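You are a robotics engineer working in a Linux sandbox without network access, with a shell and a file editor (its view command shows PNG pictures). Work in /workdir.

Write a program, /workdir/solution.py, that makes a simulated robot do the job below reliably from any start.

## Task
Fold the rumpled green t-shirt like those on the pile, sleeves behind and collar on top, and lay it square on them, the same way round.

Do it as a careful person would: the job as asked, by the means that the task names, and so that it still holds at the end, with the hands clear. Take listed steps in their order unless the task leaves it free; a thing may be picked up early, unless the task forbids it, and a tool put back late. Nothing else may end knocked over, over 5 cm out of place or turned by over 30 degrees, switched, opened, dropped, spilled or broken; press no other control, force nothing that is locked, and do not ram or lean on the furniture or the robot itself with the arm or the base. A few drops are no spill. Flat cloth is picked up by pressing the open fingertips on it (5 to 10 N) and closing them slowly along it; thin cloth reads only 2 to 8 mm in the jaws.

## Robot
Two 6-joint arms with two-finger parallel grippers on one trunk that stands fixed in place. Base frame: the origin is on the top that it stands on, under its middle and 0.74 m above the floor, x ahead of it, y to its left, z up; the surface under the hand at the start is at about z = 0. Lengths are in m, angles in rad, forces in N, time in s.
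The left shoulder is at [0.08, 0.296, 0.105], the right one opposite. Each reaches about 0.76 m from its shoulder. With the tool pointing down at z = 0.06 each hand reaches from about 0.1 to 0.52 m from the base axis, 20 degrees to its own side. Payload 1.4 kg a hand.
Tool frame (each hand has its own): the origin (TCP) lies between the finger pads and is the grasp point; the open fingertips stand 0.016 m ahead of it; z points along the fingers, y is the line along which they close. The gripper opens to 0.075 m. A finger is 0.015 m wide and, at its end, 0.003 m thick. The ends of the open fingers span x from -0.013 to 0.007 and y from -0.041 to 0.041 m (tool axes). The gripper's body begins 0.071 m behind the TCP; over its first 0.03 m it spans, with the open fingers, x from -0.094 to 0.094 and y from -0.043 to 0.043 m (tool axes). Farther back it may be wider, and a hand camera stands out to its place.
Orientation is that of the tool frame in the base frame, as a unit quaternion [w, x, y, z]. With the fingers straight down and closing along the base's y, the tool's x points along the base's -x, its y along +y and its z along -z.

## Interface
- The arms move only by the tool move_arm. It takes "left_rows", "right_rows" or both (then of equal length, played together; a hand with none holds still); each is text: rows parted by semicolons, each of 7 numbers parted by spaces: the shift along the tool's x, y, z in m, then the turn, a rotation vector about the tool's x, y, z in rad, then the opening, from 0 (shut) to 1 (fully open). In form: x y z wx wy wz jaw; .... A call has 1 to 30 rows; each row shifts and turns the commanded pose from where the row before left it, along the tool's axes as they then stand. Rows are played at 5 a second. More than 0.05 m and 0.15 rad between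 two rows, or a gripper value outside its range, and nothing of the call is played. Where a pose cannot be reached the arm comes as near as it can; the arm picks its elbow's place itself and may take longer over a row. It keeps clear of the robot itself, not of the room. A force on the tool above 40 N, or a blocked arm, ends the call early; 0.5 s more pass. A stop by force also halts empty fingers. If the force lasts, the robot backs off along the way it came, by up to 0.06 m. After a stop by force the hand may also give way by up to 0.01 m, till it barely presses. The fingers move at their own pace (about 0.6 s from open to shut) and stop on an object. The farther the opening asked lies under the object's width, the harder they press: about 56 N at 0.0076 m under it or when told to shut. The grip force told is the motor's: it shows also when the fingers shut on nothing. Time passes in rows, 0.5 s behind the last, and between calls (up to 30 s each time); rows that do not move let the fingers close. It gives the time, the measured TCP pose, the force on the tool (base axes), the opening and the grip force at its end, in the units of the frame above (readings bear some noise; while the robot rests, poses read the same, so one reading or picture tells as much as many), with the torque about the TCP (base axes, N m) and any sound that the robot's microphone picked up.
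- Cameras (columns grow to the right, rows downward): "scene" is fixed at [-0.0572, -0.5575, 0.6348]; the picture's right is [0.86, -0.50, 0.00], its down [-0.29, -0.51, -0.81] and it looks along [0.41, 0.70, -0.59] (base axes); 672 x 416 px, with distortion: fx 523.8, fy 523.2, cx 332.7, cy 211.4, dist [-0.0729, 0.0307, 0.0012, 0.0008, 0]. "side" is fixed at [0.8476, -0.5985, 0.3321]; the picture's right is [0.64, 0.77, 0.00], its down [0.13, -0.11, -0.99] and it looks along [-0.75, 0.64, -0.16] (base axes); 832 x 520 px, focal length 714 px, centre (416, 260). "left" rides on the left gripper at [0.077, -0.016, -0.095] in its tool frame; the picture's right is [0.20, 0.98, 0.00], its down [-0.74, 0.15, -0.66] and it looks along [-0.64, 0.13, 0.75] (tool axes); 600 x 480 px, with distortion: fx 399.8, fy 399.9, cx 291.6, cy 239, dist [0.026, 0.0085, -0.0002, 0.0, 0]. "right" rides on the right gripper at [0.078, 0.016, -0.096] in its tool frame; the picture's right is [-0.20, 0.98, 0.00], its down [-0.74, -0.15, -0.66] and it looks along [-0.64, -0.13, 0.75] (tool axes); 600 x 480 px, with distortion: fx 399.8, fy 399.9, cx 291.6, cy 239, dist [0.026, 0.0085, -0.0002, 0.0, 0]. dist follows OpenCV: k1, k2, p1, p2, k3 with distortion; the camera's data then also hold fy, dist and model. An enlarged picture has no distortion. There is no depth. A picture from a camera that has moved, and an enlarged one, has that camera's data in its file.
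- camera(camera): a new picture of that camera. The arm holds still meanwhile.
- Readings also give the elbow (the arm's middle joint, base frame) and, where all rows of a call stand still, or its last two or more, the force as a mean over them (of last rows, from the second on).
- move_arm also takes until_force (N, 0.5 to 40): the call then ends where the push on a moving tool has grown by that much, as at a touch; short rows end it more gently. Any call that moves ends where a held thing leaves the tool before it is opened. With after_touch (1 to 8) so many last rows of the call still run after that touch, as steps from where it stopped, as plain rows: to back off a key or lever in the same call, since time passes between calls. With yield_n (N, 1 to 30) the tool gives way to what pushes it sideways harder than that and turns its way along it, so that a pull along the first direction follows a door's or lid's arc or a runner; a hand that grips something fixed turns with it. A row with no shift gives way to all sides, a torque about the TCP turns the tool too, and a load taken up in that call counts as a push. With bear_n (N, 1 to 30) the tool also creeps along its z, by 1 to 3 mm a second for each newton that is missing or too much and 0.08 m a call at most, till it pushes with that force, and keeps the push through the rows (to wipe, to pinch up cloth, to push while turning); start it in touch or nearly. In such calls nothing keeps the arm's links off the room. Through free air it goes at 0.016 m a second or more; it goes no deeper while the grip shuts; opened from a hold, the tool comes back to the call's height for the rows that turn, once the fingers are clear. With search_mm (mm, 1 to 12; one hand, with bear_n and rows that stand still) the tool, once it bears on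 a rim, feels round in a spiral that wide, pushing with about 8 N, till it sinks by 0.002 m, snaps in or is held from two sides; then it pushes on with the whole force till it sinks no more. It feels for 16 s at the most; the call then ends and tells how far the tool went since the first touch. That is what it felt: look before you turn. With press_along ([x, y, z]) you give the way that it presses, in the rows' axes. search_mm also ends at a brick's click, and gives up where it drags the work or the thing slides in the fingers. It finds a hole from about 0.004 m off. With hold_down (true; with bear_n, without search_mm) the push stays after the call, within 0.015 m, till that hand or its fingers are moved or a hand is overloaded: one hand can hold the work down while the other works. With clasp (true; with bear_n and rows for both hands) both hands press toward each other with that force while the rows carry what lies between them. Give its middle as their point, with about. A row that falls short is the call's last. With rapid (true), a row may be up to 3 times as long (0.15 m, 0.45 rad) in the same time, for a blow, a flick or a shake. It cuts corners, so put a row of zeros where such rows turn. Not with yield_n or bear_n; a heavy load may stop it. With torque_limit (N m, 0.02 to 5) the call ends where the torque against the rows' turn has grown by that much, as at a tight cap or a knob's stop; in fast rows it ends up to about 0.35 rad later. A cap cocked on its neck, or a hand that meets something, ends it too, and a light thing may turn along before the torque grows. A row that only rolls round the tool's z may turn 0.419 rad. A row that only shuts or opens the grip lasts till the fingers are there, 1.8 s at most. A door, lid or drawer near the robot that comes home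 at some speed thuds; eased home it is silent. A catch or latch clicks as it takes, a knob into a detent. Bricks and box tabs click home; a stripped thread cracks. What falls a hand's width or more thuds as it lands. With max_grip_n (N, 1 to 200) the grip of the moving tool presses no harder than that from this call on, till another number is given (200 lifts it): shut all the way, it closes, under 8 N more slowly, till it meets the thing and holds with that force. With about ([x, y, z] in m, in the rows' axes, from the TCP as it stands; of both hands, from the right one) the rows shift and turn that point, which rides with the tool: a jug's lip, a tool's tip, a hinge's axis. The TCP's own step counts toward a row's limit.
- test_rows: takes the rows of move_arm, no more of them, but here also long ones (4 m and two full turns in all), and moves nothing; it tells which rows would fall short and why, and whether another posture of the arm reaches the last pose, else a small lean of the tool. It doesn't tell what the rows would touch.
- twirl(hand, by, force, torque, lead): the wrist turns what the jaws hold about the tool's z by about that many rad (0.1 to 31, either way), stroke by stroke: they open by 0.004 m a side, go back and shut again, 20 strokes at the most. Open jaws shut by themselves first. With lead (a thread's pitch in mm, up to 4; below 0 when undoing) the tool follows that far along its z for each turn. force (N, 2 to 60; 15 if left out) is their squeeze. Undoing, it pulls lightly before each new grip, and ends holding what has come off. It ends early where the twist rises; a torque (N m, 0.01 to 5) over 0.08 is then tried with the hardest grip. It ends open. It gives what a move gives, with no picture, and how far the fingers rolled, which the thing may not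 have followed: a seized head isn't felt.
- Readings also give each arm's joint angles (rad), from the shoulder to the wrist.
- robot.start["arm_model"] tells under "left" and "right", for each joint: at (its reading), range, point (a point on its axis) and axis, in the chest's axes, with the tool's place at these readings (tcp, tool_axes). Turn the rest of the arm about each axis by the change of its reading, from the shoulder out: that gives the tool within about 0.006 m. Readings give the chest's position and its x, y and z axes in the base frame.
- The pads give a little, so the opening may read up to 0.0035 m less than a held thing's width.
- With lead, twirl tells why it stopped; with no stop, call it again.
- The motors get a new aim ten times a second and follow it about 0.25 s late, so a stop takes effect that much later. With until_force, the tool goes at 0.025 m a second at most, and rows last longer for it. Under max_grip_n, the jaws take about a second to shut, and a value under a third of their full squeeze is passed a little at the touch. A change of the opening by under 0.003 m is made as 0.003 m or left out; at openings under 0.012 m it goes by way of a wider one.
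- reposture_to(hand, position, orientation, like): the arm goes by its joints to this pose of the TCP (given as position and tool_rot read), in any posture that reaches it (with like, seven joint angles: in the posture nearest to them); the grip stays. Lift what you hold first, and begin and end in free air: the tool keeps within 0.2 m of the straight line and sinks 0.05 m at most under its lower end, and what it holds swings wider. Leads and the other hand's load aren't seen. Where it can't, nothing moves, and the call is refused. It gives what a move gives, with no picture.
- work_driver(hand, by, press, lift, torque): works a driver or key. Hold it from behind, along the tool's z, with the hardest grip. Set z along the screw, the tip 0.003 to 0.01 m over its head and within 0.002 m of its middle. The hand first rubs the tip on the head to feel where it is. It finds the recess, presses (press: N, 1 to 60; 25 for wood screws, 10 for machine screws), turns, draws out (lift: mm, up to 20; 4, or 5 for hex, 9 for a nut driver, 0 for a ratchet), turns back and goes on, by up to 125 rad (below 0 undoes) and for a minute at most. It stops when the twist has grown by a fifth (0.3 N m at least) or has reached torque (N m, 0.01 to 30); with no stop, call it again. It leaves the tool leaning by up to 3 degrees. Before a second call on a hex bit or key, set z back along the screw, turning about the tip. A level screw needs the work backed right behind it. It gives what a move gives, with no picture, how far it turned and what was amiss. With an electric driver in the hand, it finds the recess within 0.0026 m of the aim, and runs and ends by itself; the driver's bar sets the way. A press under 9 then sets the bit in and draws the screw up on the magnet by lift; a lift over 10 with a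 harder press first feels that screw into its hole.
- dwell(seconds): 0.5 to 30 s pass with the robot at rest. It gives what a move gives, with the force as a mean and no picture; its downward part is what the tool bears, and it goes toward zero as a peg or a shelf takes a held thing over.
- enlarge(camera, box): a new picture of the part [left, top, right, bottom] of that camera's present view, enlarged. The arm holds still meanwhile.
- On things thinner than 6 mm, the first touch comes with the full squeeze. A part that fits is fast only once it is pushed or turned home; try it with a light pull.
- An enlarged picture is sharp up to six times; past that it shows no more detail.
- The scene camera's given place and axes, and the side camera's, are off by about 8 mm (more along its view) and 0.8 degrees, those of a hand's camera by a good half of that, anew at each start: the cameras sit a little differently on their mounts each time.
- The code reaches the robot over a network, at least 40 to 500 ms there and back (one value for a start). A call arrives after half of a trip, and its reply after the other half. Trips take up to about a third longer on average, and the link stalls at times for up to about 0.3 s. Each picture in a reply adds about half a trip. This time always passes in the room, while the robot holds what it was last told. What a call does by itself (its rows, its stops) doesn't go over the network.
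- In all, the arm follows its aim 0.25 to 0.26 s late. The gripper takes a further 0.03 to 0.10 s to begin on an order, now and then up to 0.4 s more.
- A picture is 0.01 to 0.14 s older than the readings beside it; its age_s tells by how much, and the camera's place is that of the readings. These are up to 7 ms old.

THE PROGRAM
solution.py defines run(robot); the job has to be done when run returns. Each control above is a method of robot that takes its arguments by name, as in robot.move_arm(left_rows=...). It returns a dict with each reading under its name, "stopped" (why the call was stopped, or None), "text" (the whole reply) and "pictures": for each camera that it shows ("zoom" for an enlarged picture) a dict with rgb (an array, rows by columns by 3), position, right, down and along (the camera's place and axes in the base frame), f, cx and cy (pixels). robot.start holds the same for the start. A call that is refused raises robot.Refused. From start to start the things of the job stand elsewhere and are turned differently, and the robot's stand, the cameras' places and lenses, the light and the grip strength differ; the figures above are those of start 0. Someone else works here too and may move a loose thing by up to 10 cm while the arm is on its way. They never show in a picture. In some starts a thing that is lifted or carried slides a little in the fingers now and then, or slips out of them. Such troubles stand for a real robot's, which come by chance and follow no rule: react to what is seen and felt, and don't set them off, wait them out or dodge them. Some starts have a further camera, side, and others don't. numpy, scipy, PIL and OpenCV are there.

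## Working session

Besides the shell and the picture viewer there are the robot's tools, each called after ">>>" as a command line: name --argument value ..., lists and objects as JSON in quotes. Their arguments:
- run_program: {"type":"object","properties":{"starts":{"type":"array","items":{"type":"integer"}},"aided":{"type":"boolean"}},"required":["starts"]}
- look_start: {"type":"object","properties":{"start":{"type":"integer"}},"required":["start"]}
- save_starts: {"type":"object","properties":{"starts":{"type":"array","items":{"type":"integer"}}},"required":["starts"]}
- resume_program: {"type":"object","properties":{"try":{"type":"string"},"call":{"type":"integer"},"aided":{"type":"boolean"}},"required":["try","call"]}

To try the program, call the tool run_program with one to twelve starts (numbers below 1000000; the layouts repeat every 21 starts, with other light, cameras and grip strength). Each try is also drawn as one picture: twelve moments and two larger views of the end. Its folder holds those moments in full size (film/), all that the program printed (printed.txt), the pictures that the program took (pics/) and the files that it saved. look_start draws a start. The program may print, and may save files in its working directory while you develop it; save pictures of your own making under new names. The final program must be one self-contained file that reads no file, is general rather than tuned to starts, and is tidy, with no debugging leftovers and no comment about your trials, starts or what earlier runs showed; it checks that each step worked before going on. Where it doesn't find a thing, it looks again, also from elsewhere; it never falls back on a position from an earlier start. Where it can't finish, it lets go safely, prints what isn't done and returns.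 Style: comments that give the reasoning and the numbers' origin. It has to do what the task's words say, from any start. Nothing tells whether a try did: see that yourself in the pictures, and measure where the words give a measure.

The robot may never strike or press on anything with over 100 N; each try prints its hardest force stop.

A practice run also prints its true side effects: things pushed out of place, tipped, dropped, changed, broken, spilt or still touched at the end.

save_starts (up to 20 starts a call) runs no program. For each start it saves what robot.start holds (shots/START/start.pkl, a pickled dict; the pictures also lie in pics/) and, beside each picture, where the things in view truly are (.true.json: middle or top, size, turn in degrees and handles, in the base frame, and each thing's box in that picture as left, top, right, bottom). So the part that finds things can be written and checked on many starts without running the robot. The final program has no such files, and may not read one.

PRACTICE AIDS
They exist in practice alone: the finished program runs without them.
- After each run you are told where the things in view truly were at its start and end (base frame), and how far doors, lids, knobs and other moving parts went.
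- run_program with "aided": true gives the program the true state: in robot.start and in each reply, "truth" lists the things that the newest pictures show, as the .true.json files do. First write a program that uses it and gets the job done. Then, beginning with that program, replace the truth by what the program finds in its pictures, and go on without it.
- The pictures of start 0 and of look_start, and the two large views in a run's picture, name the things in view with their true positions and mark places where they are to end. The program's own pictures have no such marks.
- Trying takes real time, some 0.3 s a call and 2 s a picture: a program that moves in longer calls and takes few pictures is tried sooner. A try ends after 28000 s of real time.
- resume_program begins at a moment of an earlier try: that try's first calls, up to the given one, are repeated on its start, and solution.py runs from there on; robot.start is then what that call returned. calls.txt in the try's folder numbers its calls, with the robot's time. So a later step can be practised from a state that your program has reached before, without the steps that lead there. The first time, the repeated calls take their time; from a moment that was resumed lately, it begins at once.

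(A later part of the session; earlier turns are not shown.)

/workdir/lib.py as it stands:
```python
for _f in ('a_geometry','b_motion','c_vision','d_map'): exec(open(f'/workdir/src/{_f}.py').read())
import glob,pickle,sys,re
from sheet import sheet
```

```bash
cd /workdir && cat src/c_vision.py src/d_map.py src/e_push.py src/dev.py src/z_dev.py final.sh mk.sh
```

```text
# ---------------------------------------------------------------- seeing

CLOTH_Z = 0.003   # the outline of two flat layers of cloth lies about this high


def tint_of(rgb):
    """Green less red as a share of all light: shadows and exposure do not change it."""
    smooth = cv2.GaussianBlur(rgb.astype(np.float32), (0, 0), 0.8)
    return (smooth[..., 1] - smooth[..., 0]) / (smooth.sum(2) + 20)


def own_hand(pictures):
    """The pixels that are dark and not green in most of a hand's pictures: its open gripper."""
    votes = 0
    for picture in pictures:
        level = cv2.GaussianBlur(picture["rgb"].max(2), (0, 0), 1)
        votes += (level < 0.62 * np.percentile(level, 80)) & (tint_of(picture["rgb"]) < 0.03)
    parts = ndimage.label(ndimage.binary_opening(votes > 0.7 * len(pictures)))[0]
    return ndimage.binary_fill_holes(np.isin(parts, parts[-1][parts[-1] > 0]))


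class View:
    """A hand camera's picture, sorted into green cloth, bare table and the rest."""

    def __init__(self, arm, readings, picture):
        self.arm, self.readings, self.rgb = arm, readings, picture["rgb"]
        self.lens = np.array([[picture["f"], 0, picture["cx"]],
                              [0, picture.get("fy", picture["f"]), picture["cy"]], [0, 0, 1]])
        self.dist = np.array(picture.get("dist", np.zeros(5)), float)
        self.play = np.zeros(6)   # this posture's own turn and shift, from the joints' slack
        p, rot = arm.pose(readings)
        axes = np.array([picture["right"], picture["down"], picture["along"]]).T
        self.axes_on_tool = rot.T @ Rotation.from_matrix(axes).as_matrix()
        self.place_on_tool = rot.T @ (np.array(picture["position"]) - p)

        tint = tint_of(self.rgb)
        clearance = ndimage.distance_transform_edt(~arm.in_picture)
        self.clear = clearance > 4
        self.cloth = ndimage.binary_opening((tint > 0.03) & self.clear, iterations=2)
        self.cloth = ndimage.binary_fill_holes(self.cloth)   # the print belongs to the cloth
        self.table = ndimage.binary_opening((tint < -0.035) & self.clear) & ~self.cloth

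        edge = self.cloth & ~ndimage.binary_erosion(self.cloth, border_value=1)
        edge &= (ndimage.distance_transform_edt(~self.table) < 4.5) & (clearance > 8)
        rows, cols = (a[::4] for a in np.nonzero(edge))
        blur = cv2.GaussianBlur(self.cloth.astype(np.float32), (0, 0), 3)
        inward = np.stack([g[rows, cols] for g in np.gradient(blur)[::-1]], 1)
        inward /= np.linalg.norm(inward, axis=1, keepdims=True) + 1e-9
        pixels = np.c_[cols, rows].astype(float)
        self.edge_rays = self.rays(pixels)
        self.tangent_rays = self.rays(pixels + inward[:, ::-1] * [1, -1])

    def fingertip_miss(self, mount):
        """How many pixels the two fingertips are seen from where this mount would show them."""
        tips = vec([0.007, -0.039, TIP], [0.007, 0.039, TIP]) - self.place_on_tool
        rows, cols = np.nonzero(self.arm.in_picture)
        seen = []
        for u, v in self._pixels(tips @ self.axes_on_tool):
            near = np.hypot(cols - u, rows - v) < 60
            top = near & (rows < rows[near].min() + 4)
            seen.append([cols[top].mean(), rows[top].min()])
        shown = self._pixels((tips - mount[3:]) @ turn(mount[:3]) @ self.axes_on_tool)
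        return (shown - seen).ravel()

    def _pixels(self, seen):
        depth = np.maximum(seen[..., 2], 1e-3)
        x, y = seen[..., 0] / depth, seen[..., 1] / depth
        k1, k2, p1, p2, k3 = self.dist
        r2 = np.minimum(x * x + y * y, 2.0)
        scale = 1 + r2 * (k1 + r2 * (k2 + r2 * k3))
        x, y = (x * scale + 2 * p1 * x * y + p2 * (r2 + 2 * x * x),
                y * scale + p1 * (r2 + 2 * y * y) + 2 * p2 * x * y)
        return np.stack([x, y], -1) * np.diag(self.lens)[:2] + self.lens[:2, 2]

    def rays(self, pixels):
        if len(pixels) == 0:
            return np.zeros((0, 3))
        flat = cv2.undistortPoints(pixels[:, None], self.lens, self.dist)[:, 0]
        return np.c_[flat, np.ones(len(flat))]

    def camera(self):
        """The camera's true place and axes, as well as they are known."""
        p, rot = self.arm.pose(self.readings + self.arm.offset)
        p, rot = p + self.play[3:], turn(self.play[:3]) @ rot
        return (p + rot @ (self.place_on_tool + self.arm.mount[3:]),
                rot @ turn(self.arm.mount[:3]) @ self.axes_on_tool)

    def project(self, points):
        place, axes = self.camera()
        return self._pixels((points - place) @ axes)

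    def outline(self, z=CLOTH_Z):
        """The cloth's edge cast on the level z: points and their unit normals."""
        place, axes = self.camera()
        cast = []
        for rays in (self.edge_rays, self.tangent_rays):
            way = rays @ axes.T
            cast.append(place + way * (z - place[2]) / np.minimum(way[:, 2:], -1e-3))
        normals = np.cross(cast[1] - cast[0], UP)
        return cast[0], normals / (np.linalg.norm(normals, axis=1, keepdims=True) + 1e-12)


def pair_up(points, normals, others, other_normals, reach):
    """Indices of outline points that lie within reach of each other and face the same way."""
    if len(points) == 0 or len(others) == 0:
        return np.zeros(0, int), np.zeros(0, int)
    tree = cKDTree(np.c_[others, reach * other_normals])
    distance, nearest = tree.query(np.c_[points, reach * normals])
    near = np.flatnonzero(distance < reach)
    return near, nearest[near]


def calibrate(views):
    """Find the joints' offsets and the cameras' mounts that make all views' outlines agree.

    Returns for each view the share of its outline that other views confirm within 4 mm.
    """
    arms = list(dict.fromkeys(view.arm for view in views))
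    first_play = 12 * len(arms)
    # What to expect: joints 2 degrees off, mounts 0.5 degrees and 3 mm, as the robot's
    # description has it; a posture's own slack is a fraction of that.
    spread = np.r_[np.tile([0.04] * 6 + [0.008] * 3 + [0.004] * 3, len(arms)),
                   np.tile([0.008] * 3 + [0.002] * 3, len(views))]
    x = np.zeros(len(spread))
    for reach in np.r_[np.geomspace(0.08, 0.004, 14), 0.004, 0.004]:
        for i, arm in enumerate(arms):
            arm.offset, arm.mount = x[12 * i:12 * i + 6], x[12 * i + 6:12 * i + 12]
        outlines, slopes = [], []
        prior = np.diag(spread ** -2)
        for k, view in enumerate(views):
            own = slice(first_play + 6 * k, first_play + 6 * k + 6)
            view.play = x[own]
            tcp, rot, joints, hinges = view.arm.chain(view.readings + view.arm.offset)
            place = view.camera()[0]
            # How the camera turns and shifts with each unknown.
            motion = np.zeros((6, len(x)))
            i = 12 * arms.index(view.arm)
            motion[:, i:i + 6] = np.r_[hinges.T, np.cross(hinges, place - joints).T]
            motion[:3, i + 6:i + 9] = motion[3:, i + 9:i + 12] = rot
            motion[:, own] = np.eye(6)
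            motion[3:, own][:, :3] = np.cross(np.eye(3), place - tcp).T
            # The fingertips themselves are only some millimetres off.
            tip = np.zeros((3, len(x)))
            tip[:, i:i + 6] = np.cross(hinges, tcp - joints).T
            prior += tip.T @ tip / (0.008 ** 2 * len(views))
            points, normals = view.outline()
            ray = points - place
            # A ray's foot slides along the ray to stay on the table.
            felt = normals - UP * ((normals * ray).sum(1) / ray[:, 2])[:, None]
            outlines.append((points, normals))
            slopes.append(np.c_[np.cross(ray, felt), felt] @ motion)
        normal, gradient = prior, prior @ x
        for i, arm in enumerate(arms):
            view = next(view for view in views if view.arm is arm)
            miss = view.fingertip_miss(arm.mount)
            slope = np.zeros((4, len(x)))
            for k, nudge in enumerate(1e-4 * np.eye(6)):
                slope[:, 12 * i + 6 + k] = (view.fingertip_miss(arm.mount + nudge) - miss) / 1e-4
            normal += slope.T @ slope / 2 ** 2   # a tip is found to 2 pixels
            gradient += slope.T @ miss / 2 ** 2
        confirmed = [np.zeros(len(points), bool) for points, _ in outlines]
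        for a, b in zip(*np.triu_indices(len(views), 1)):
            i, j = pair_up(*outlines[a], *outlines[b], reach)
            miss = ((outlines[a][0][i] - outlines[b][0][j]) * outlines[b][1][j]).sum(1)
            # Neighbouring points err alike, so each counts for little.
            weight = 0.3 / len(views) / ((reach / 4) ** 2 + miss ** 2)
            slope = slopes[a][i] - slopes[b][j]
            normal += slope.T @ (slope * weight[:, None])
            gradient += slope.T @ (miss * weight)
            confirmed[a][i] = confirmed[b][j] = True
        x = x - np.linalg.solve(normal, gradient)
    return np.array([c.mean() if len(c) else 0.0 for c in confirmed])


CELL = 0.002                  # the map's grain
MAP_X, MAP_Y = (-0.06, 0.80), (-0.72, 0.52)   # all that the arms reach


class Map:
    """Views merged on the level z, as seen from straight above."""

    def __init__(self, views, z=CLOTH_Z):
        x, y = np.meshgrid(np.arange(*MAP_X, CELL), np.arange(*MAP_Y, CELL), indexing="ij")
        self.points = np.stack([x, y, np.full_like(x, z)], -1)
        cloth, table = np.zeros((2, *x.shape), bool)
        colour, weights = np.zeros((*x.shape, 3)), np.zeros(x.shape)
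        for view in views:
            pixels = view.project(self.points).astype(np.float32)
            layers = np.dstack([view.cloth, view.table, view.clear]).astype(np.float32)
            layers = cv2.remap(layers, pixels, None, cv2.INTER_LINEAR) > 0.5
            cloth |= layers[..., 0]
            table |= layers[..., 1]
            # The steepest view of a spot shows it best.
            ray = self.points - view.camera()[0]
            weight = layers[..., 2] * (ray[..., 2] ** 2 / (ray ** 2).sum(-1)) ** 8
            colour += cv2.remap(view.rgb, pixels, None, cv2.INTER_LINEAR) * weight[..., None]
            weights += weight
        self.rgb = (colour / (weights[..., None] + 1e-30)).astype(np.uint8)
        self.table = table
        # What stands up hides the table behind it from one view, but not from another.
        self.cloth = ndimage.binary_fill_holes(ndimage.binary_opening(cloth & ~table, iterations=2))

    def pieces(self):
        """The masks of the pieces of cloth over 100 cm2, the largest first."""
        labels = ndimage.label(self.cloth)[0]
        masks = [labels == k for k in 1 + np.argsort(-np.bincount(labels.ravel())[1:])[:4]]
        masks = [mask for mask in masks if mask.sum() * CELL ** 2 > 0.01]
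        if not masks:
            raise Trouble("no cloth is in sight")
        return masks

    def middle(self, mask):
        return self.points[mask].mean(0)

    def outline(self, mask):
        """The points of the mask's outline, anticlockwise, one every CELL."""
        found = cv2.findContours(mask.astype(np.uint8), cv2.RETR_EXTERNAL, cv2.CHAIN_APPROX_NONE)
        cols, rows = max(found[0], key=len)[:, 0].T
        line = ndimage.gaussian_filter1d(self.points[rows, cols, :2], 1.5, axis=0, mode="wrap")
        line = line @ [1, 1j]
        if (np.conj(line) * np.roll(line, -1)).imag.sum() < 0:
            line = line[::-1]
        line = evenly(np.r_[line, line[0]])
        return np.c_[line.real, line.imag, np.zeros(len(line))]

    def differs(self, newer, point):
        """Whether a newer map shows the cloth's edge elsewhere within 0.09 m of the point."""
        # Folds that stand up seem to shift between views, and most of all over the table.
        gone = newer.table & ndimage.binary_erosion(self.cloth, iterations=8)
        come = newer.cloth & ndimage.binary_erosion(self.table, iterations=18)
        near = np.linalg.norm(self.points - point, axis=-1) < 0.09
        log("differs", (gone & near).sum(), (come & near).sum(), ((newer.table | newer.cloth) & near).sum()) #DEV
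        return ((gone | come) & near).sum() * CELL ** 2 > 0.0008


def evenly(line):
    """A line of complex numbers, sampled once every CELL."""
    length = np.r_[0, np.cumsum(np.abs(np.diff(line)))]
    return np.interp(np.arange(0, length[-1], CELL), length, line)


class Frame:
    """A place and a heading on the table; frame(s, t) lies s ahead of it and t to its left."""

    def __init__(self, origin, yaw):
        self.origin, self.yaw = vec(origin[0], origin[1], 0), wrap(yaw)
        self.place = complex(origin[0], origin[1])

    def __call__(self, s, t=0.0, z=0.0):
        return self.origin + s * along(self.yaw) + t * along(self.yaw + 90) + z * UP

    def local(self, points):
        return (points - self.origin) @ turn(np.radians(self.yaw) * UP)

    def near(self, other, metres, degrees):
        return (np.linalg.norm(self.origin - other.origin) < metres
                and abs(wrap(self.yaw - other.yaw)) < degrees)


def match(outline, corners, accept=lambda frame: True):
    """Where a stretch of the outline runs most like the line through corners [(s, t), ...].

    Returns the frame of those corners and the mean miss.
    """
    shape = evenly(np.array(corners) @ [1, 1j])
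    line = outline @ [1, 1j, 0]
    stretches = line[(np.arange(len(line))[:, None] + np.arange(len(shape))) % len(line)]
    centred = stretches - stretches.mean(1, keepdims=True)
    spin = np.exp(1j * np.angle(centred @ np.conj(shape - shape.mean())))
    miss = np.abs(centred - spin[:, None] * (shape - shape.mean())).mean(1)
    for k in np.argsort(miss):
        origin = stretches[k].mean() - spin[k] * shape.mean()
        frame = Frame((origin.real, origin.imag), np.degrees(np.angle(spin[k])))
        if accept(frame):
            return frame, miss[k]
    return None, np.inf



# ---------------------------------------------------------------- planning pushes

WALL, EDGE = 0.395, -0.195  # from the pile's own place: the wall ahead, the table's edge aside
RUN_UP = 0.04               # a push begins this far behind the pile
# Degrees of turn in a metre of pushing, at the most; the long edges give the longer lever.
CURVE = {-90: 320, 90: 320, 0: 180, 180: 110}
# How far behind the middle, as seen from above, the fingers meet the pile: about half its width or
# length, but the shirt's upper fold bulges to the left and hides that side.
BEHIND = {-90: 0.086, 90: 0.093, 0: 0.117, 180: 0.114}


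def unit(degrees):
    return np.exp(1j * np.radians(degrees))


class Push:
    """A push on one edge of the pile, `facing` degrees from the way that its collar points.

    The fingers are too slippery to push askew: the pile goes square to that edge while it turns.
    Places are complex numbers here, and places and yaws may be whole arrays.
    """

    def __init__(self, facing, camera_first, length, curve):
        self.facing, self.length, self.curve = facing, length, curve * CURVE[facing]
        # The fingers are upright on the camera's side and slope on the other. To push with that
        # one the hand leans back as far as the camera, which then nears the table, allows; the
        # fingertips' leading corner then stands 0.012 m ahead and as much higher.
        self.roll, self.lean = (180, 5) if camera_first else (0, 36)
        ahead, self.clearance = (0.002, 0.005) if camera_first else (0.012, 0.003)
        # Off the middle, the push turns the pile. Both fingers, 0.04 m from the hand's middle,
        # stay 0.02 m inside its corners.
        # On a short edge that lever is small, and the hand has to be turned a little ahead.
        breadth, lead = (PILE_LENGTH, 1) if facing % 180 else (PILE_WIDTH, 5)
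        aside = np.clip(1.4 * curve, -1, 1)
        self.contact = complex(-BEHIND[facing] - ahead, -aside * (breadth / 2 - 0.06))
        self.roll += aside * lead
        # Each push brings errors of its own, and more so a long one, or one with the slope.
        self.effort = 1 + length / 0.2 + 0.2 * (not camera_first)

    def moved(self, place, yaw, far):
        """The pile's place and yaw once it has gone this far."""
        spin = self.curve * max(far, 0)
        return place + far * np.sinc(spin / 360) * unit(yaw + self.facing + spin / 2), yaw + spin

    def way(self, place, yaw, step):
        """The fingertips' place and the hand's yaw, step by step from the start of the run-up."""
        for far in np.linspace(-RUN_UP, self.length, 2 + int((RUN_UP + self.length) / step)):
            middle, facing = self.moved(place, yaw, far)
            facing = facing + self.facing
            yield middle + self.contact * unit(facing), facing + self.roll


def pushes(lengths, curves):
    return [Push(*kind) for kind in product(CURVE, (True, False), lengths, curves)]


class Route:
    """Chooses the pushes that bring the pile home, and keeps it clear of dead ends on the way.

    For a grid of places and yaws it works out how much effort is still to be expected from there.
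    """

    GRAIN = vec(0.015, 0.015, 5)      # of x, y and yaw
    SCATTER = vec(0.009, 0.009, 3.5)  # of where a push leaves the pile
    LOST = 30                         # counts for a pile that cannot be brought home

    def __init__(self, arm, home, start):
        self.foot, self.home, self.home_yaw = complex(*arm.foot[:2]), home.place, home.yaw
        ends = [(*frame.origin[:2], frame.yaw) for frame in (home, start)]
        self.corner, margin = np.min(ends, 0) - 7 * self.GRAIN, 8 * self.GRAIN
        x, y, yaw = np.ix_(*map(np.arange, self.corner, np.max(ends, 0) + margin, self.GRAIN))
        place, options = x + 1j * y, []
        for push in pushes((0.04, 0.06, 0.085, 0.115, 0.15, 0.2, 0.26), (-1, -0.5, 0, 0.5, 1)):
            able = self.able(push, place, yaw)
            options.append((push.effort, able, self.cells(push, place, yaw)[:, able]))
        left = self.miss(place, yaw)
        for _ in range(7):   # each round looks one push farther ahead
            self.expected = ndimage.gaussian_filter(left, self.SCATTER / self.GRAIN, mode="nearest")
            for effort, able, cells in options:
                left[able] = np.minimum(left[able], effort + self.read(cells))

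    def miss(self, place, yaw):
        """What it counts to leave the pile here: 0.015 m or 10 degrees off equals one push."""
        return np.minimum(np.abs((place - self.home) / 0.015) ** 2
                          + ((yaw - self.home_yaw) / 10) ** 2, self.LOST)

    def able(self, push, place, yaw):
        """Whether the arm can make this push, clear of itself, the wall and the table's edge."""
        fine, lean = True, np.radians(push.lean)
        for tip, facing in push.way(place, yaw, 0.07):
            out, ahead = tip - self.foot, unit(facing)
            reach, roll = np.abs(out), np.angle(ahead / out)
            # The camera stands out behind the hand, the fingers' slopes stand 0.094 m out ahead,
            # and the wrist's motor 0.125 m outward; the last two lie 0.09 and 0.19 m up the hand.
            camera = out - ahead * (0.1 * np.cos(lean) + 0.12 * np.sin(lean))
            parts = (tip + ahead * (0.094 - 0.09 * np.sin(lean)),
                     tip + 0.125 * out / reach - ahead * 0.19 * np.sin(lean))
            fine = (fine & (reach > 0.2) & (np.abs(camera) > 0.13) & (np.abs(roll) < 1.9)
                    & (np.abs(wrist_of(reach, 0, lean * np.cos(roll))) < 0.5)
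                    & (((tip - self.home) / unit(self.home_yaw)).imag > EDGE + 0.02))
            for part in parts:
                fine &= ((part - self.home) / unit(self.home_yaw)).real < WALL - 0.02
        return fine

    def cells(self, push, place, yaw):
        place, yaw = push.moved(place, yaw, push.length)
        state = np.stack(np.broadcast_arrays(place.real, place.imag, yaw), -1)
        return np.moveaxis((state - self.corner) / self.GRAIN, -1, 0)

    def read(self, cells):
        return ndimage.map_coordinates(self.expected, cells, order=1, cval=self.LOST)

    def next_push(self, pile):
        """The best push from where the pile lies; None if it is best left there."""
        best, least = None, self.miss(pile.place, pile.yaw)
        for push in pushes(np.arange(0.035, 0.27, 0.01), np.linspace(-1, 1, 11)):
            effort = push.effort + self.read(self.cells(push, pile.place, pile.yaw)[:, None])[0]
            if effort < least and self.able(push, pile.place, pile.yaw):
                best, least = push, effort
        if best: log('plan', round(least, 1), best.facing, best.lean, round(best.length * 1e3), round(best.curve * best.length)) #DEV
        return best

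# ---- development only
import time, pickle, glob, json
say=_print=print; _LOG=[]; READ={}; REDO=False; SPARE=False
def log(*a):
    if not _LOG: _LOG.append(open('log.txt','w'))
    _print(*a,file=_LOG[0],flush=True)
class Spy:
    def __init__(s,r):
        s.r=r; s.start=r.start; s.n=0; s.Refused=r.Refused; s.truth=None; s.tl=''; s.pl=''
    def __getattr__(s,name):
        def f(**kw):
            t=time.time(); L=getattr(s.r,name)(**kw); s.n+=1
            if 'clock' in L:
                hs=[h for h in HANDS if h+'_rows' in kw]; n=kw[hs[0]+'_rows'].count(';')+1 if hs else 0
                o={k:v for k,v in kw.items() if 'rows' not in k and k!='press_along'}
                log(f"[{s.n}] {time.time()-t:.0f}s t={L['clock']} n={n} {o or ''} {(L['stopped'] or '')[:90]}",*[f"| {h[0]} {(s.H.pose(h)[0]*1e3).round().astype(int) if 0 else (true_tip(s.H,L,h)*1e3).round().astype(int)} F{np.round(L[h+'_wrist_force']).astype(int)} g{L[h+'_finger_gap']*1e3:.1f}/{L[h+'_grasp_force']:.0f}" for h in hs])
                for l in L['text'].split('\n'):
                    if not l.startswith(('left_','right_','chest','clock','stopped')) and 'joints allow' not in l and 'so far' not in l: log('     >>',l[:250])
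                e=np.array(L['left_elbow'])
                if e[1]-e[0]>0.45: log('     !! left elbow',e)
            if 'truth' in L:
                T=L['truth']; T=T['things'] if isinstance(T,dict) else T
                for th in T:
                    if th['name']=='green t-shirt': s.truth=th; s.tl=f"c {(np.array(th['corners'])*1e3).round().astype(int).tolist()} own {(np.array(th['own_corners'])*1e3).round().astype(int).tolist()} neck {(np.array(th['neck'])*1e3).round().astype(int).tolist()} open {th['lies_open']} top {th['top_z']} mid {(np.array(th['centre'])*1e3).round().astype(int).tolist()}"
                ps=[t for t in T if t['name'].startswith('folded')]
                if ps: s.both={int(t['centre'][2]>0.02):[round(t['centre'][0]*1e3),round(t['centre'][1]*1e3),round(t['yaw']+90)] for t in ps}
                if ps: t=max(ps,key=lambda t:t['centre'][2]); s.pl=f" pile {[round(t['centre'][0]*1e3),round(t['centre'][1]*1e3),t['yaw']]}" if t['centre'][2]>0.02 else s.pl
            return L
        return f
def true_tip(H,L,h):
    p,R=H.arms[h].pose(np.array(L[h+'_joint angles'])[Arm.MOVING]+H.arms[h].offset); return p+TIP*R[:,2]
def snap(H,cams,tag):
    for c in cams.split():
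        if c=='side' and 'side' not in H.robot.start.get('pictures',{}): continue
        p=H.robot.camera(camera=c)['pictures'][c]; cv2.imwrite(f'p_{H.robot.n:03d}_{c}_{tag}.jpg',p['rgb'][...,::-1])
    log('   ',tag,H.robot.tl+H.robot.pl)
def draw(H,m,tag,marks=(),lines=()):
    im=np.ascontiguousarray(m.rgb[...,::-1]); k=2; im=cv2.resize(im,None,fx=k,fy=k,interpolation=cv2.INTER_CUBIC)
    px=lambda p:(int(((p[1]-MAP_Y[0])/CELL+0.5)*k),int(((p[0]-MAP_X[0])/CELL+0.5)*k))
    for x in np.arange(0,0.8,0.1):
        for y in np.arange(-0.7,0.51,0.1): cv2.circle(im,px((x,y)),1,(255,255,0),-1)
    for p in marks: cv2.circle(im,px(p),4,(0,0,255),-1)
    for l in lines: cv2.polylines(im,[np.array([px(p) for p in l])],False,(0,255,255),1,cv2.LINE_AA)
    cv2.imwrite(f'm_{H.robot.n:03d}_{tag}.jpg',im[::-1,::-1]); log('   ',tag,H.robot.tl+H.robot.pl)
def which_start(robot):
    p=robot.start['pictures']['scene']['position']
    for f in glob.glob('/workdir/shots/*/pics/000_scene.json'):
        if np.abs(np.array(json.load(open(f))['position'])-p).max()<1e-3: return int(f.split('/')[3])
    return -1

def save_state(J,**kw):
    H=J.hands; kw={k:(('F',v.origin,v.yaw) if isinstance(v,Frame) else v) for k,v in kw.items()}
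    pickle.dump(dict(arms={h:a.__dict__ for h,a in H.arms.items()},aimed=H.aimed,jaw=H.jaw,now={k:v for k,v in H.now.items() if k not in('pictures','truth')},kw=kw),open(f'state_{H.robot.n}.pkl','wb')); log('state',H.robot.n)
def load_state(robot,f):
    D=pickle.load(open(f,'rb')); robot=Spy(robot); robot.start=pickle.load(open('/workdir/shots/2/start.pkl','rb')); J=Job(robot); H=robot.H=J.hands
    for h in HANDS: H.arms[h].__dict__.update(D['arms'][h])
    H.aimed,H.jaw,H.now=D['aimed'],D['jaw'],D['now']
    return J,{k:(Frame(*v[1:]) if isinstance(v,tuple) and isinstance(v[0],str) else v) for k,v in D['kw'].items()}
def resume_state(robot):
    """find the saved state that fits robot.start (a hand picture or readings) and the variant for it"""
    best=None
    for f in glob.glob('/workdir/runs/*/state_*.pkl'):
        n=pickle.load(open(f,'rb'))['now']
        if 'left_position' in robot.start: d=sum(np.abs(np.array(n[h+'_position'])-robot.start[h+'_position']).sum() for h in HANDS)
        else:
            h,p=next(iter(robot.start['pictures'].items())); w,x,y,z=n[h+'_tool_rot']
            d=np.linalg.norm(np.array(n[h+'_position'])+Rotation.from_quat([x,y,z,w]).apply([.0775,-.016*SIDE[h],-.0955])-p['position'])
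        if best is None or d<best[0]: best=(d,f)
    J,kw=load_state(robot,best[1]); key=best[1].split('/')[3]
    V=json.load(open('/workdir/variants.json')); v={**V.get('all',{}),**V.get(key,{})}
    say(key,round(best[0],4),v)
    return J,kw,v

def box(F,l=0.229,w=0.189): return [F(a*l/2,b*w/2) for a,b in ((1,1),(1,-1),(-1,-1),(-1,1),(1,1))]

def probe(J, tag, F=None):
    H = J.hands
    if not PROBE: return
    snap(H, 'scene side', tag); T = H.robot.truth; F = F or FLAT
    f = lambda p: (F.local(np.array(p)) * 1e3).round().astype(int).tolist()
    say(tag, 'hem', *[f(p) for p in T['own_corners'][:2]], 'neck', f(T['neck']), 'top', T['top_z'], 'tips', *[f(H.pose(h)[0])[::2] for h in HANDS])
PROBE=False
def inspect(J, P, tag='end', z=0.052):
    H = J.hands; H.jaw['right'] = 1.0; log('   ', tag, H.robot.tl + H.robot.pl)
    if tag == 'home': return
    H.swing({'right': vec(-0.9, -0.3, 1.6, 1.4, 1.4, 0.6)}); snap(H, 'scene', tag + 'pic')
_run = run; _Job = Job
def Job(robot):
    J = _Job(robot); robot.H = J.hands; return J
def run(robot):
    robot = Spy(robot); k = which_start(robot)
    V = json.load(open('/workdir/variants.json')); v = {**V.get('all', {}), **V.get(str(k), {})}; globals().update(v)
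    _run(robot)
#!/bin/bash
# builds the self-contained program: no dev.py, no lines that end in #DEV
cd /workdir; cat src/a_geometry.py src/b_motion.py src/c_vision.py src/d_map.py src/e_shapes.py src/e_push.py src/f_job.py | grep -v '#DEV$' > solution.py; python -m py_compile solution.py
awk 'length>100{print FILENAME": "FNR": "length}' solution.py; grep -n "say(\|log(\|draw(\|inspect\|save_state\|open(" solution.py; wc -l solution.py
#!/bin/bash
cd /workdir; cat src/a_geometry.py src/b_motion.py src/c_vision.py src/d_map.py src/dev.py src/e_shapes.py src/e_push.py src/f_job.py "$@" > solution.py; python -m py_compile solution.py
```

```bash
cd /workdir && for r in 046 047 048 049; do for d in runs/${r}_start*; do echo -n "$d: "; grep -h "^flat\|^half" $d/printed.txt | tr '\n' '|'; echo; done; done
```

```text
runs/046_start0: flat 0.0052 0.395|flat 0.0058 0.39|flat 0.0073 0.377|flat 0.0087 0.359|half 0.0057 0.216 -0.024 0.0019|flat 0.0057 0.216|flat 0.0075 0.413|flat 0.0078 0.399|flat 0.007 0.404|flat 0.0123 0.383|
runs/046_start1: flat 0.0033 0.416|half 0.0056 0.228 -0.004 0.0122|
runs/046_start10: flat 0.0015 0.416|half 0.0042 0.226 0.028 0.0056|half 0.0056 0.231 0.03 0.0102|
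runs/046_start11: flat 0.0011 0.417|half 0.0035 0.225 0.002 0.0095|
runs/046_start13: flat 0.0017 0.416|half 0.0051 0.22 0.004 0.0097|
runs/046_start17: flat 0.0036 0.411|half 0.0046 0.226 -0.004 0.0104|
runs/046_start18: flat 0.0039 0.393|half 0.0037 0.207 0.0 0.0051|flat 0.0037 0.207|flat 0.0058 0.414|flat 0.0054 0.413|flat 0.0083 0.404|flat 0.0075 0.404|half 0.0035 0.208 -0.008 0.0095|
runs/046_start2: flat 0.0028 0.429|half 0.0043 0.231 0.002 0.0122|half 0.0073 0.227 0.024 0.0136|
runs/046_start3: flat 0.0051 0.426|flat 0.0029 0.422|half 0.0038 0.232 -0.008 0.0107|
runs/046_start4: flat 0.0051 0.411|flat 0.0022 0.409|half 0.004 0.219 0.012 0.01|half 0.0046 0.218 0.024 0.0157|half 0.007 0.213 0.03 0.0116|half 0.008 0.21 0.03 0.0101|
runs/046_start5: flat 0.0031 0.421|half 0.0017 0.219 0.006 0.0113|
runs/046_start9: flat 0.0034 0.405|half 0.0057 0.226 -0.012 0.0079|
runs/047_start0: flat 0.0063 0.418|half 0.0056 0.224 0.002 0.0092|
runs/047_start10: flat 0.0017 0.43|half 0.0041 0.236 0.004 0.0127|
runs/047_start17: flat 0.0036 0.426|half 0.0035 0.224 -0.004 0.0122|
runs/047_start18: flat 0.0061 0.408|half 0.0061 0.208 -0.006 0.0025|
runs/047_start2: flat 0.0018 0.419|half 0.0056 0.23 -0.016 0.0085|
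runs/047_start21: flat 0.0076 0.396|half 0.007 0.213 -0.014 0.0036|
runs/047_start23: flat 0.0033 0.419|half 0.0028 0.213 0.0 0.009|
runs/047_start25: flat 0.0025 0.424|half 0.0047 0.231 0.004 0.0109|
runs/047_start31: flat 0.0028 0.427|half 0.005 0.235 -0.002 0.0123|
runs/047_start38: flat 0.0019 0.428|half 0.0028 0.224 0.0 0.0099|
runs/047_start4: flat 0.0012 0.435|half 0.004 0.235 0.002 0.0103|
runs/047_start9: flat 0.0035 0.414|half 0.0028 0.22 0.004 0.0123|
runs/048_start0: flat 0.0034 0.426 0.281|half 0.0048 0.224 0.004 0.0094|
runs/048_start11: flat 0.0019 0.425 0.283|
runs/048_start13: flat 0.0023 0.434 0.283|half 0.0042 0.223 -0.006 0.0116|
runs/048_start18: flat 0.0028 0.421 0.278|half 0.0055 0.214 0.002 0.0077|
runs/048_start21: flat 0.0055 0.418 0.275|half 0.0049 0.226 0.01 0.0093|
runs/048_start39: flat 0.0031 0.42 0.272|half 0.0049 0.224 0.006 0.0108|
runs/048_start42: flat 0.003 0.414 0.285|half 0.0035 0.225 0.01 0.01|
runs/048_start60: flat 0.0036 0.414 0.272|
runs/048_start63: flat 0.0039 0.411 0.28|half 0.0038 0.221 0.004 0.0095|
runs/048_start8: flat 0.0026 0.412 0.279|half 0.0041 0.223 0.002 0.0101|
runs/048_start81: flat 0.0051 0.419 0.27|half 0.0027 0.22 0.008 0.0107|
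runs/048_start9: flat 0.0033 0.418 0.279|half 0.0046 0.218 -0.006 0.0113|
runs/049_start0: flat 0.0041 0.423 0.278|half 0.0044 0.232 -0.002 0.0085|
runs/049_start11: flat 0.0011 0.425 0.283|half 0.0054 0.225 0.01 0.0095|
runs/049_start13: flat 0.0012 0.434 0.282|half 0.0043 0.23 -0.008 0.0112|
runs/049_start16: flat 0.0026 0.422 0.282|half 0.0056 0.232 -0.008 0.0129|
runs/049_start18: flat 0.0037 0.42 0.274|half 0.0051 0.225 0.0 0.0091|
runs/049_start2: flat 0.0011 0.43 0.284|half 0.0034 0.232 -0.006 0.0124|
runs/049_start23: flat 0.0032 0.417 0.281|half 0.004 0.224 -0.006 0.0118|
runs/049_start32: flat 0.002 0.423 0.28|half 0.006 0.225 0.006 0.0112|
runs/049_start38: flat 0.0024 0.41 0.278|half 0.0067 0.23 0.002 0.0112|
runs/049_start60: flat 0.0069 0.41 0.271|half 0.0067 0.228 0.002 0.0111|
runs/049_start8: flat 0.0057 0.404 0.276|half 0.0059 0.229 -0.012 0.0074|
runs/049_start9: flat 0.0067 0.412 0.272|half 0.0057 0.225 -0.014 0.0127|
```

```bash
cd /workdir && for r in 043 044 046; do for d in runs/${r}_start*; do echo -n "$d: "; grep -h "^gaps\|^shut" $d/log.txt | tail -n +5 | tr '\n' '|'; echo; done; done
```

```text
runs/043_start0: gaps 0.0051 0.0038|gaps 0.0041 0.0054|
runs/043_start11: gaps 0.0042 0.0053|
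runs/043_start13: 
runs/043_start14: 
runs/043_start15: 
runs/043_start16: 
runs/043_start17: 
runs/043_start18: 
runs/043_start19: 
runs/043_start20: 
runs/043_start5: 
runs/043_start7: 
runs/044_start0: shut 0.0057 0.0051|gaps 0.0054 0.0051|
runs/044_start11: shut 0.0038 0.0059|gaps 0.0035 0.0059|
runs/044_start12: shut 0.0034 0.0032|gaps 0.0032 0.003|shut 0.0035 0.0034|gaps 0.0034 0.0032|shut 0.0022 0.0034|gaps 0.0022 0.0034|shut 0.0061 0.0051|gaps 0.0061 0.005|
runs/044_start13: shut 0.0036 0.0032|gaps 0.0036 0.0032|shut 0.0036 0.0043|gaps 0.0036 0.0043|
runs/044_start14: shut 0.0047 0.0052|gaps 0.0047 0.0052|
runs/044_start16: shut 0.0027 0.0023|gaps 0.0027 0.0023|shut 0.0035 0.0031|gaps 0.0035 0.0031|shut 0.0035 0.0027|gaps 0.0035 0.0027|shut 0.0031 0.0031|gaps 0.0031 0.0031|shut 0.0055 0.0055|gaps 0.0051 0.0055|
runs/044_start18: shut 0.0026 0.0034|gaps 0.0024 0.0034|shut 0.0053 0.005|gaps 0.005 0.005|
runs/044_start2: shut 0.0024 0.0033|gaps 0.0021 0.0033|shut 0.003 0.003|gaps 0.003 0.003|shut 0.0051 0.0057|gaps 0.0057 0.0057|
runs/044_start21: shut 0.004 0.0032|gaps 0.004 0.0032|shut 0.0029 0.0029|gaps 0.0029 0.0029|shut 0.0065 0.0058|gaps 0.0065 0.0058|
runs/044_start39: shut 0.002 0.0034|gaps 0.002 0.0034|shut 0.0056 0.0045|gaps 0.0056 0.0045|
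runs/044_start5: shut 0.0061 0.0051|gaps 0.0061 0.0051|
runs/044_start7: shut 0.0049 0.0028|gaps 0.0049 0.0028|shut 0.0042 0.0035|gaps 0.0042 0.0032|shut 0.0038 0.0035|gaps 0.0038 0.0035|shut 0.0024 0.0032|gaps 0.0024 0.0032|shut 0.0063 0.0056|gaps 0.0063 0.0056|
runs/046_start0: shut 0.0038 0.0041|gaps 0.0038 0.0041|shut 0.0038 0.0041|gaps 0.0038 0.0041|shut 0.003 0.0046|gaps 0.0027 0.0046|shut 0.0038 0.0054|gaps 0.0038 0.0054|shut 0.0027 0.0043|gaps 0.0024 0.0043|shut 0.0027 0.0041|gaps 0.0027 0.0041|shut 0.0032 0.0043|gaps 0.003 0.0043|
runs/046_start1: shut 0.0051 0.0056|gaps 0.0056 0.0056|
runs/046_start10: shut 0.007 0.0034|gaps 0.0066 0.0547|shut 0.0066 0.0032|gaps 0.0066 0.0547|shut 0.0066 0.0007|gaps 0.0066 0.0546|shut 0.0075 0.006|gaps 0.0071 0.0058|
runs/046_start11: shut 0.0059 0.0038|gaps 0.0059 0.0553|shut 0.0059 0.0053|gaps 0.0059 0.0053|
runs/046_start13: shut 0.0068 0.0047|gaps 0.0068 0.0054|
runs/046_start17: shut 0.0059 0.0062|gaps 0.0059 0.0059|
runs/046_start18: shut 0.0024 0.0029|gaps 0.0024 0.0029|shut 0.0026 0.0031|gaps 0.0026 0.0031|shut 0.0031 0.0031|gaps 0.0031 0.0031|shut 0.0026 0.0036|gaps 0.0026 0.0036|shut 0.0026 0.0024|gaps 0.0024 0.0024|shut 0.0084 0.0046|gaps 0.0082 0.005|
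runs/046_start2: shut 0.0015 0.0036|gaps 0.0294 0.0036|shut 0.0018 0.0036|gaps 0.0018 0.0036|shut 0.006 0.0036|gaps 0.006 0.0549|shut 0.006 0.0033|gaps 0.006 0.0549|shut 0.006 0.0|gaps 0.006 0.0552|shut 0.0087 0.0048|gaps 0.0072 0.0054|
runs/046_start3: shut 0.0022 0.003|gaps 0.0022 0.003|shut 0.0056 0.0059|gaps 0.0056 0.0059|
runs/046_start4: shut 0.0019 0.003|gaps 0.0019 0.003|shut 0.0074 0.0037|gaps 0.0074 0.0551|shut 0.0074 0.0|gaps 0.0074 0.0544|shut 0.0074 0.0|gaps 0.0074 0.0548|shut 0.0059 0.003|gaps 0.0059 0.0548|shut 0.0059 0.0|gaps 0.0059 0.0548|shut 0.0059 0.0|gaps 0.0059 0.0548|shut 0.0063 0.003|gaps 0.0063 0.0548|shut 0.0063 0.0|gaps 0.0063 0.0551|shut 0.0063 0.0|gaps 0.0063 0.0548|
runs/046_start5: shut 0.0058 0.0042|gaps 0.0058 0.0038|shut 0.0058 0.0064|gaps 0.0058 0.0061|
runs/046_start9: shut 0.0062 0.0048|gaps 0.0062 0.0048|
```

```bash
cd /workdir && cat t43.py; cat mock.py | head -80; cat res.py stacks.py
```

```text
from mock import *
import sys
class Sc:
    def differs(s,*a): return False
G['Map']=lambda v:None; G['log']=lambda *a:None
for P in eval(sys.argv[1]):
    G.update(dict(zip(('S0','LAY_PATH'),P))); W={}
    for L,facing,span in (((0.28,0.17),28,.25),((0.44,0.0),-26,.25),((0.24,0.22),38,.25),((0.224,0.22),78,.285),((0.36,-0.02),-19,.25)):
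        J=fresh(True); H=J.hands; H.view=lambda h:None; H.swing({h:BACK for h in HANDS}); H.swing({h:PARK for h in HANDS}); H.robot.r.worst={}
        G['find_shoulders']=lambda s:{'left':vec(*L,0),'right':vec(*L,0)+span*along(facing-90)}
        J.spread(Sc())
        for k,v in H.robot.r.worst.items(): W[k]=min(W.get(k,(9,'')),v)
    print(P[0],{k:(round(v[0]*1e3),v[1]) for k,v in W.items() if k not in('w0','s0')})
"""kinematic stand-in for the robot: reports elbow angle, IK errors and clearances per call"""
import pickle, numpy as np, os
os.makedirs('/tmp/mock',exist_ok=True); os.chdir('/tmp/mock')
G={}; exec(open('/workdir/solution.py').read(),G); globals().update({k:v for k,v in G.items() if not k.startswith('__')})
S0=pickle.load(open('/workdir/shots/2/start.pkl','rb'))
def spheres(arm,q):
    p,R,P,A=arm.chain(q); S=[];N=[]
    def add(c,r,n): S.append([*c,r]); N.append(n)
    add(arm.foot+[0,0,.04],.045,'base'); add(P[1],.05,'base')
    for f in np.linspace(.15,.85,6): add(P[1]+(P[2]-P[1])*f,.035,'upper')
    add(P[2],.055,'elbow')
    for f in np.linspace(.15,.85,6): add(P[2]+(P[3]-P[2])*f,.033,'fore')
    add(P[3],.04,'w1'); hub=p-R[:,2]*0.171; d=P[4]-hub; d/=np.linalg.norm(d); add(hub+d*0.085,.04,'w2'); add(hub+d*0.04,.04,'w2')
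    for z in(-.19,-.15,-.11): add(p+R[:,2]*z,.036,'motor')
    for x in(-.075,-.04,.04,.075):
        for y in(-.025,.025): add(p+R@[x,y,-.085],.02,'body')
    add(p+R@[.105,0,-.125],.025,'cam'); add(p+R@[0,0,-.035],.02,'finger')
    return np.array(S),N
MAST=np.array([[0,0,0.03,.055]]+[[*(vec(0,0,.08)+(vec(-.057,-.557,.66)-vec(0,0,.08))*f*0),.02] for f in np.linspace(0,1,2)]+[[-0.02*z,0,z,.025] for z in np.linspace(.1,.8,15)])
class Mock:
    class Refused(Exception): pass
    def __init__(s,quiet=False):
        s.start=dict(S0); s.arms={h:Arm(S0['arm_model'][h],vec(0,0,.1049)) for h in HANDS}
        for a in s.arms.values(): a.low=a.low-0.05; a.high=a.high+0.05; a.low[2]=0.25; a.within_reach=lambda t,x:x
        s.q={h:np.array(S0[h+'_joint angles'])[Arm.MOVING] for h in HANDS}; s.cmd={h:s.arms[h].pose(s.q[h]) for h in HANDS}; s.jaw={h:1 for h in HANDS}; s.n=0; s.t=0; s.quiet=quiet; s.worst={}
        s.start=dict(S0,**s.read())
    def read(s):
        L=dict(stopped=None,text='',clock=round(s.t,1))
        for h in HANDS:
            p,R,P,A=s.arms[h].chain(s.q[h]); x,y,z,w=Rotation.from_matrix(R).as_quat()
            L.update({h+'_position':p,h+'_tool_rot':[w,x,y,z],h+'_joint angles':np.insert(s.q[h],2,0),h+'_finger_gap':max(s.jaw[h]*.075,.0025),h+'_wrist_force':[0,0,8],h+'_grasp_force':0,h+'_elbow':P[2]})
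        return L
    def move_arm(s,**kw):
        rows={h:np.array([[float(x) for x in r.split()] for r in kw[h+'_rows'].split(';')]) for h in HANDS if h+'_rows' in kw}; s.n+=1
        W={}
        def rec(k,v,tag=''):
            if k not in W or v<W[k][0]: W[k]=(v,tag)
        for i in range(len(next(iter(rows.values())))):
            for h in rows:
                r=rows[h][i]; assert np.linalg.norm(r[:3])<=.05*(3 if kw.get('rapid') else 1) and np.linalg.norm(r[3:6])<=.15*(3 if kw.get('rapid') else 1) and 0<=r[6]<=1,r
                p,R=s.cmd[h]; s.cmd[h]=p,R=p+R@r[:3],R@turn(r[3:6]); s.jaw[h]=r[6]
                if 'bear_n' in kw: s.cmd[h]=p,R=p-UP*(p+TIP*R[:,2])[2]+UP*.004,R
                q=s.arms[h].solve(p+TIP*R[:,2],R,s.q[h]); rec('jump',-np.abs(q-s.q[h]).max(),h[0]); s.q[h]=q; pp,RR=s.arms[h].pose(q)
                rec('ik',-np.linalg.norm(pp-p)-0.1*np.linalg.norm(rotvec(RR.T@R)),h[0]); rec('elbow',q[2],h[0])
            (a,na),(b,nb)=[spheres(s.arms[h],s.q[h]) for h in HANDS]
            D=np.linalg.norm(a[:,None,:3]-b[None,:,:3],axis=2)-a[:,3:]-b[:,3]; i,j=np.unravel_index(D.argmin(),D.shape); rec('arms',D.min(),na[i]+'/'+nb[j])
            c=np.r_[a,b]; n=['l'+x for x in na]+['r'+x for x in nb]; mv=np.array(['base' not in x for x in n])
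            for k,d in dict(w45=0.54-c[:,:2]@along(45)[:2]-c[:,3],s45=0.40-c[:,:2]@along(135)[:2]-c[:,3],w0=0.595-c[:,0]-c[:,3],s0=0.47-c[:,1]-c[:,3],table=np.where(mv,c[:,2]-c[:,3],1),mast=(np.linalg.norm(c[:,None,:3]-MAST[None,:,:3],axis=2)-c[:,3:]-MAST[:,3]).min(1)).items(): rec(k,d.min(),n[d.argmin()])
            for hh,(x,nx) in zip('lr',((a,na),(b,nb))):
                lo=np.array([m in('base','upper') for m in nx]); hi=np.array([m in('motor','body','cam','finger') for m in nx])
                rec('self',(np.linalg.norm(x[lo][:,None,:3]-x[hi][None,:,:3],axis=2)-x[lo][:,3:]-x[hi][:,3]).min(),hh)
            s.t+=.2
        s.t+=.7; lim=dict(jump=-.4,ik=-.003,elbow=.6,arms=.03,w45=.015,s45=.025,w0=.015,s0=.025,table=.01,mast=.025,self=.02)
        bad=[f'{k} {v:.3f} {t}' for k,(v,t) in W.items() if v<lim[k]]
        for k,v in W.items(): s.worst[k]=min(s.worst.get(k,(9,'')),v)
        if bad and not s.quiet: print(s.n,{h[0]:(s.cmd[h][0]*1e3).round().astype(int).tolist() for h in rows},bad)
        return s.read()
    def camera(s,camera): return {'pictures':{camera:S0['pictures'][camera if camera!='side' else 'scene']}}
    def dwell(s,seconds): return s.read()
def fresh(quiet=False):
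    r=Spy(Mock(quiet)); J=Job(r); r.H=J.hands; return J
G['snap']=lambda *a:None
"""res.py RUN [tag]: truth of the shirt in the true pile frame (mm)"""
import sys,glob,re,ast,numpy as np,json
tag=sys.argv[2] if len(sys.argv)>2 else 'end'
for r in sorted([r for x in sys.argv[1].split(',') for r in glob.glob(f'runs/{x}*')],key=lambda r:(r[5:8],int(re.findall(r'start(\d+)',r)[0]))):
    P=open(r+'/printed.txt').read(); L=open(r+'/log.txt').read()
    m=re.findall(rf'    {tag} c (\[.*?\]\]) own (\[.*?\]\]) neck (\[.*?\]) open (\S+) top (\S+)(?: mid (\[.*?\]) pile (\[.*?\]))?',L)
    if not m: continue
    m=m[-1]
    if m[6]: x,y,yaw=ast.literal_eval(m[6])
    else: (x,y,_),yaw=ast.literal_eval(re.findall(r'pile \[.*?\] \S+ (\[.*\])',P)[-1])[0]; x*=1e3;y*=1e3
    f=lambda p:(complex(p[0]-x,p[1]-y)*np.exp(-1j*np.radians(yaw+90)))
    S=lambda p:f'({f(p).real:4.0f},{f(p).imag:4.0f},{p[2]-42:3d})'
    C=sorted(ast.literal_eval(m[0]),key=lambda p:np.angle(f(p))); O=ast.literal_eval(m[1])
    print(f'{r[5:]:12}','C',*[S(p) for p in C],'hem',*[S(p) for p in O[:2]],'cuff',*[S(p) for p in O[2:]],'neck',S(ast.literal_eval(m[2])),'top',round(float(m[4])*1e3)-42,'mid',S(ast.literal_eval(m[5])) if m[5] else '',m[3])
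"""stacks.py RUN [index] : top views of the stack"""
from lib import *
ims=[];lab=[]
for r in sorted([r for x in sys.argv[1].split(',') for r in glob.glob(f'runs/{x}*')],key=lambda r:(r[5:8],int(re.findall(r'start(\d+)',r)[0]))):
    f=sorted(glob.glob(f'{r}/m_*_stack.jpg'))
    if not f: continue
    im=cv2.imread(f[int(sys.argv[2]) if len(sys.argv)>2 else 0]); I=im.astype(int)
    y=(I[...,2]-I[...,0]>70)&(I[...,1]>180)&(I[...,1]>I[...,2]-15); rr,c=np.nonzero(y)
    ims.append(cv2.getRectSubPix(im,(300,300),((c.min()+c.max())/2,(rr.min()+rr.max())/2))); lab.append(r[5:])
sheet(ims,'v/a.png',int(sys.argv[3]) if len(sys.argv)>3 else 5,330,lab)
```

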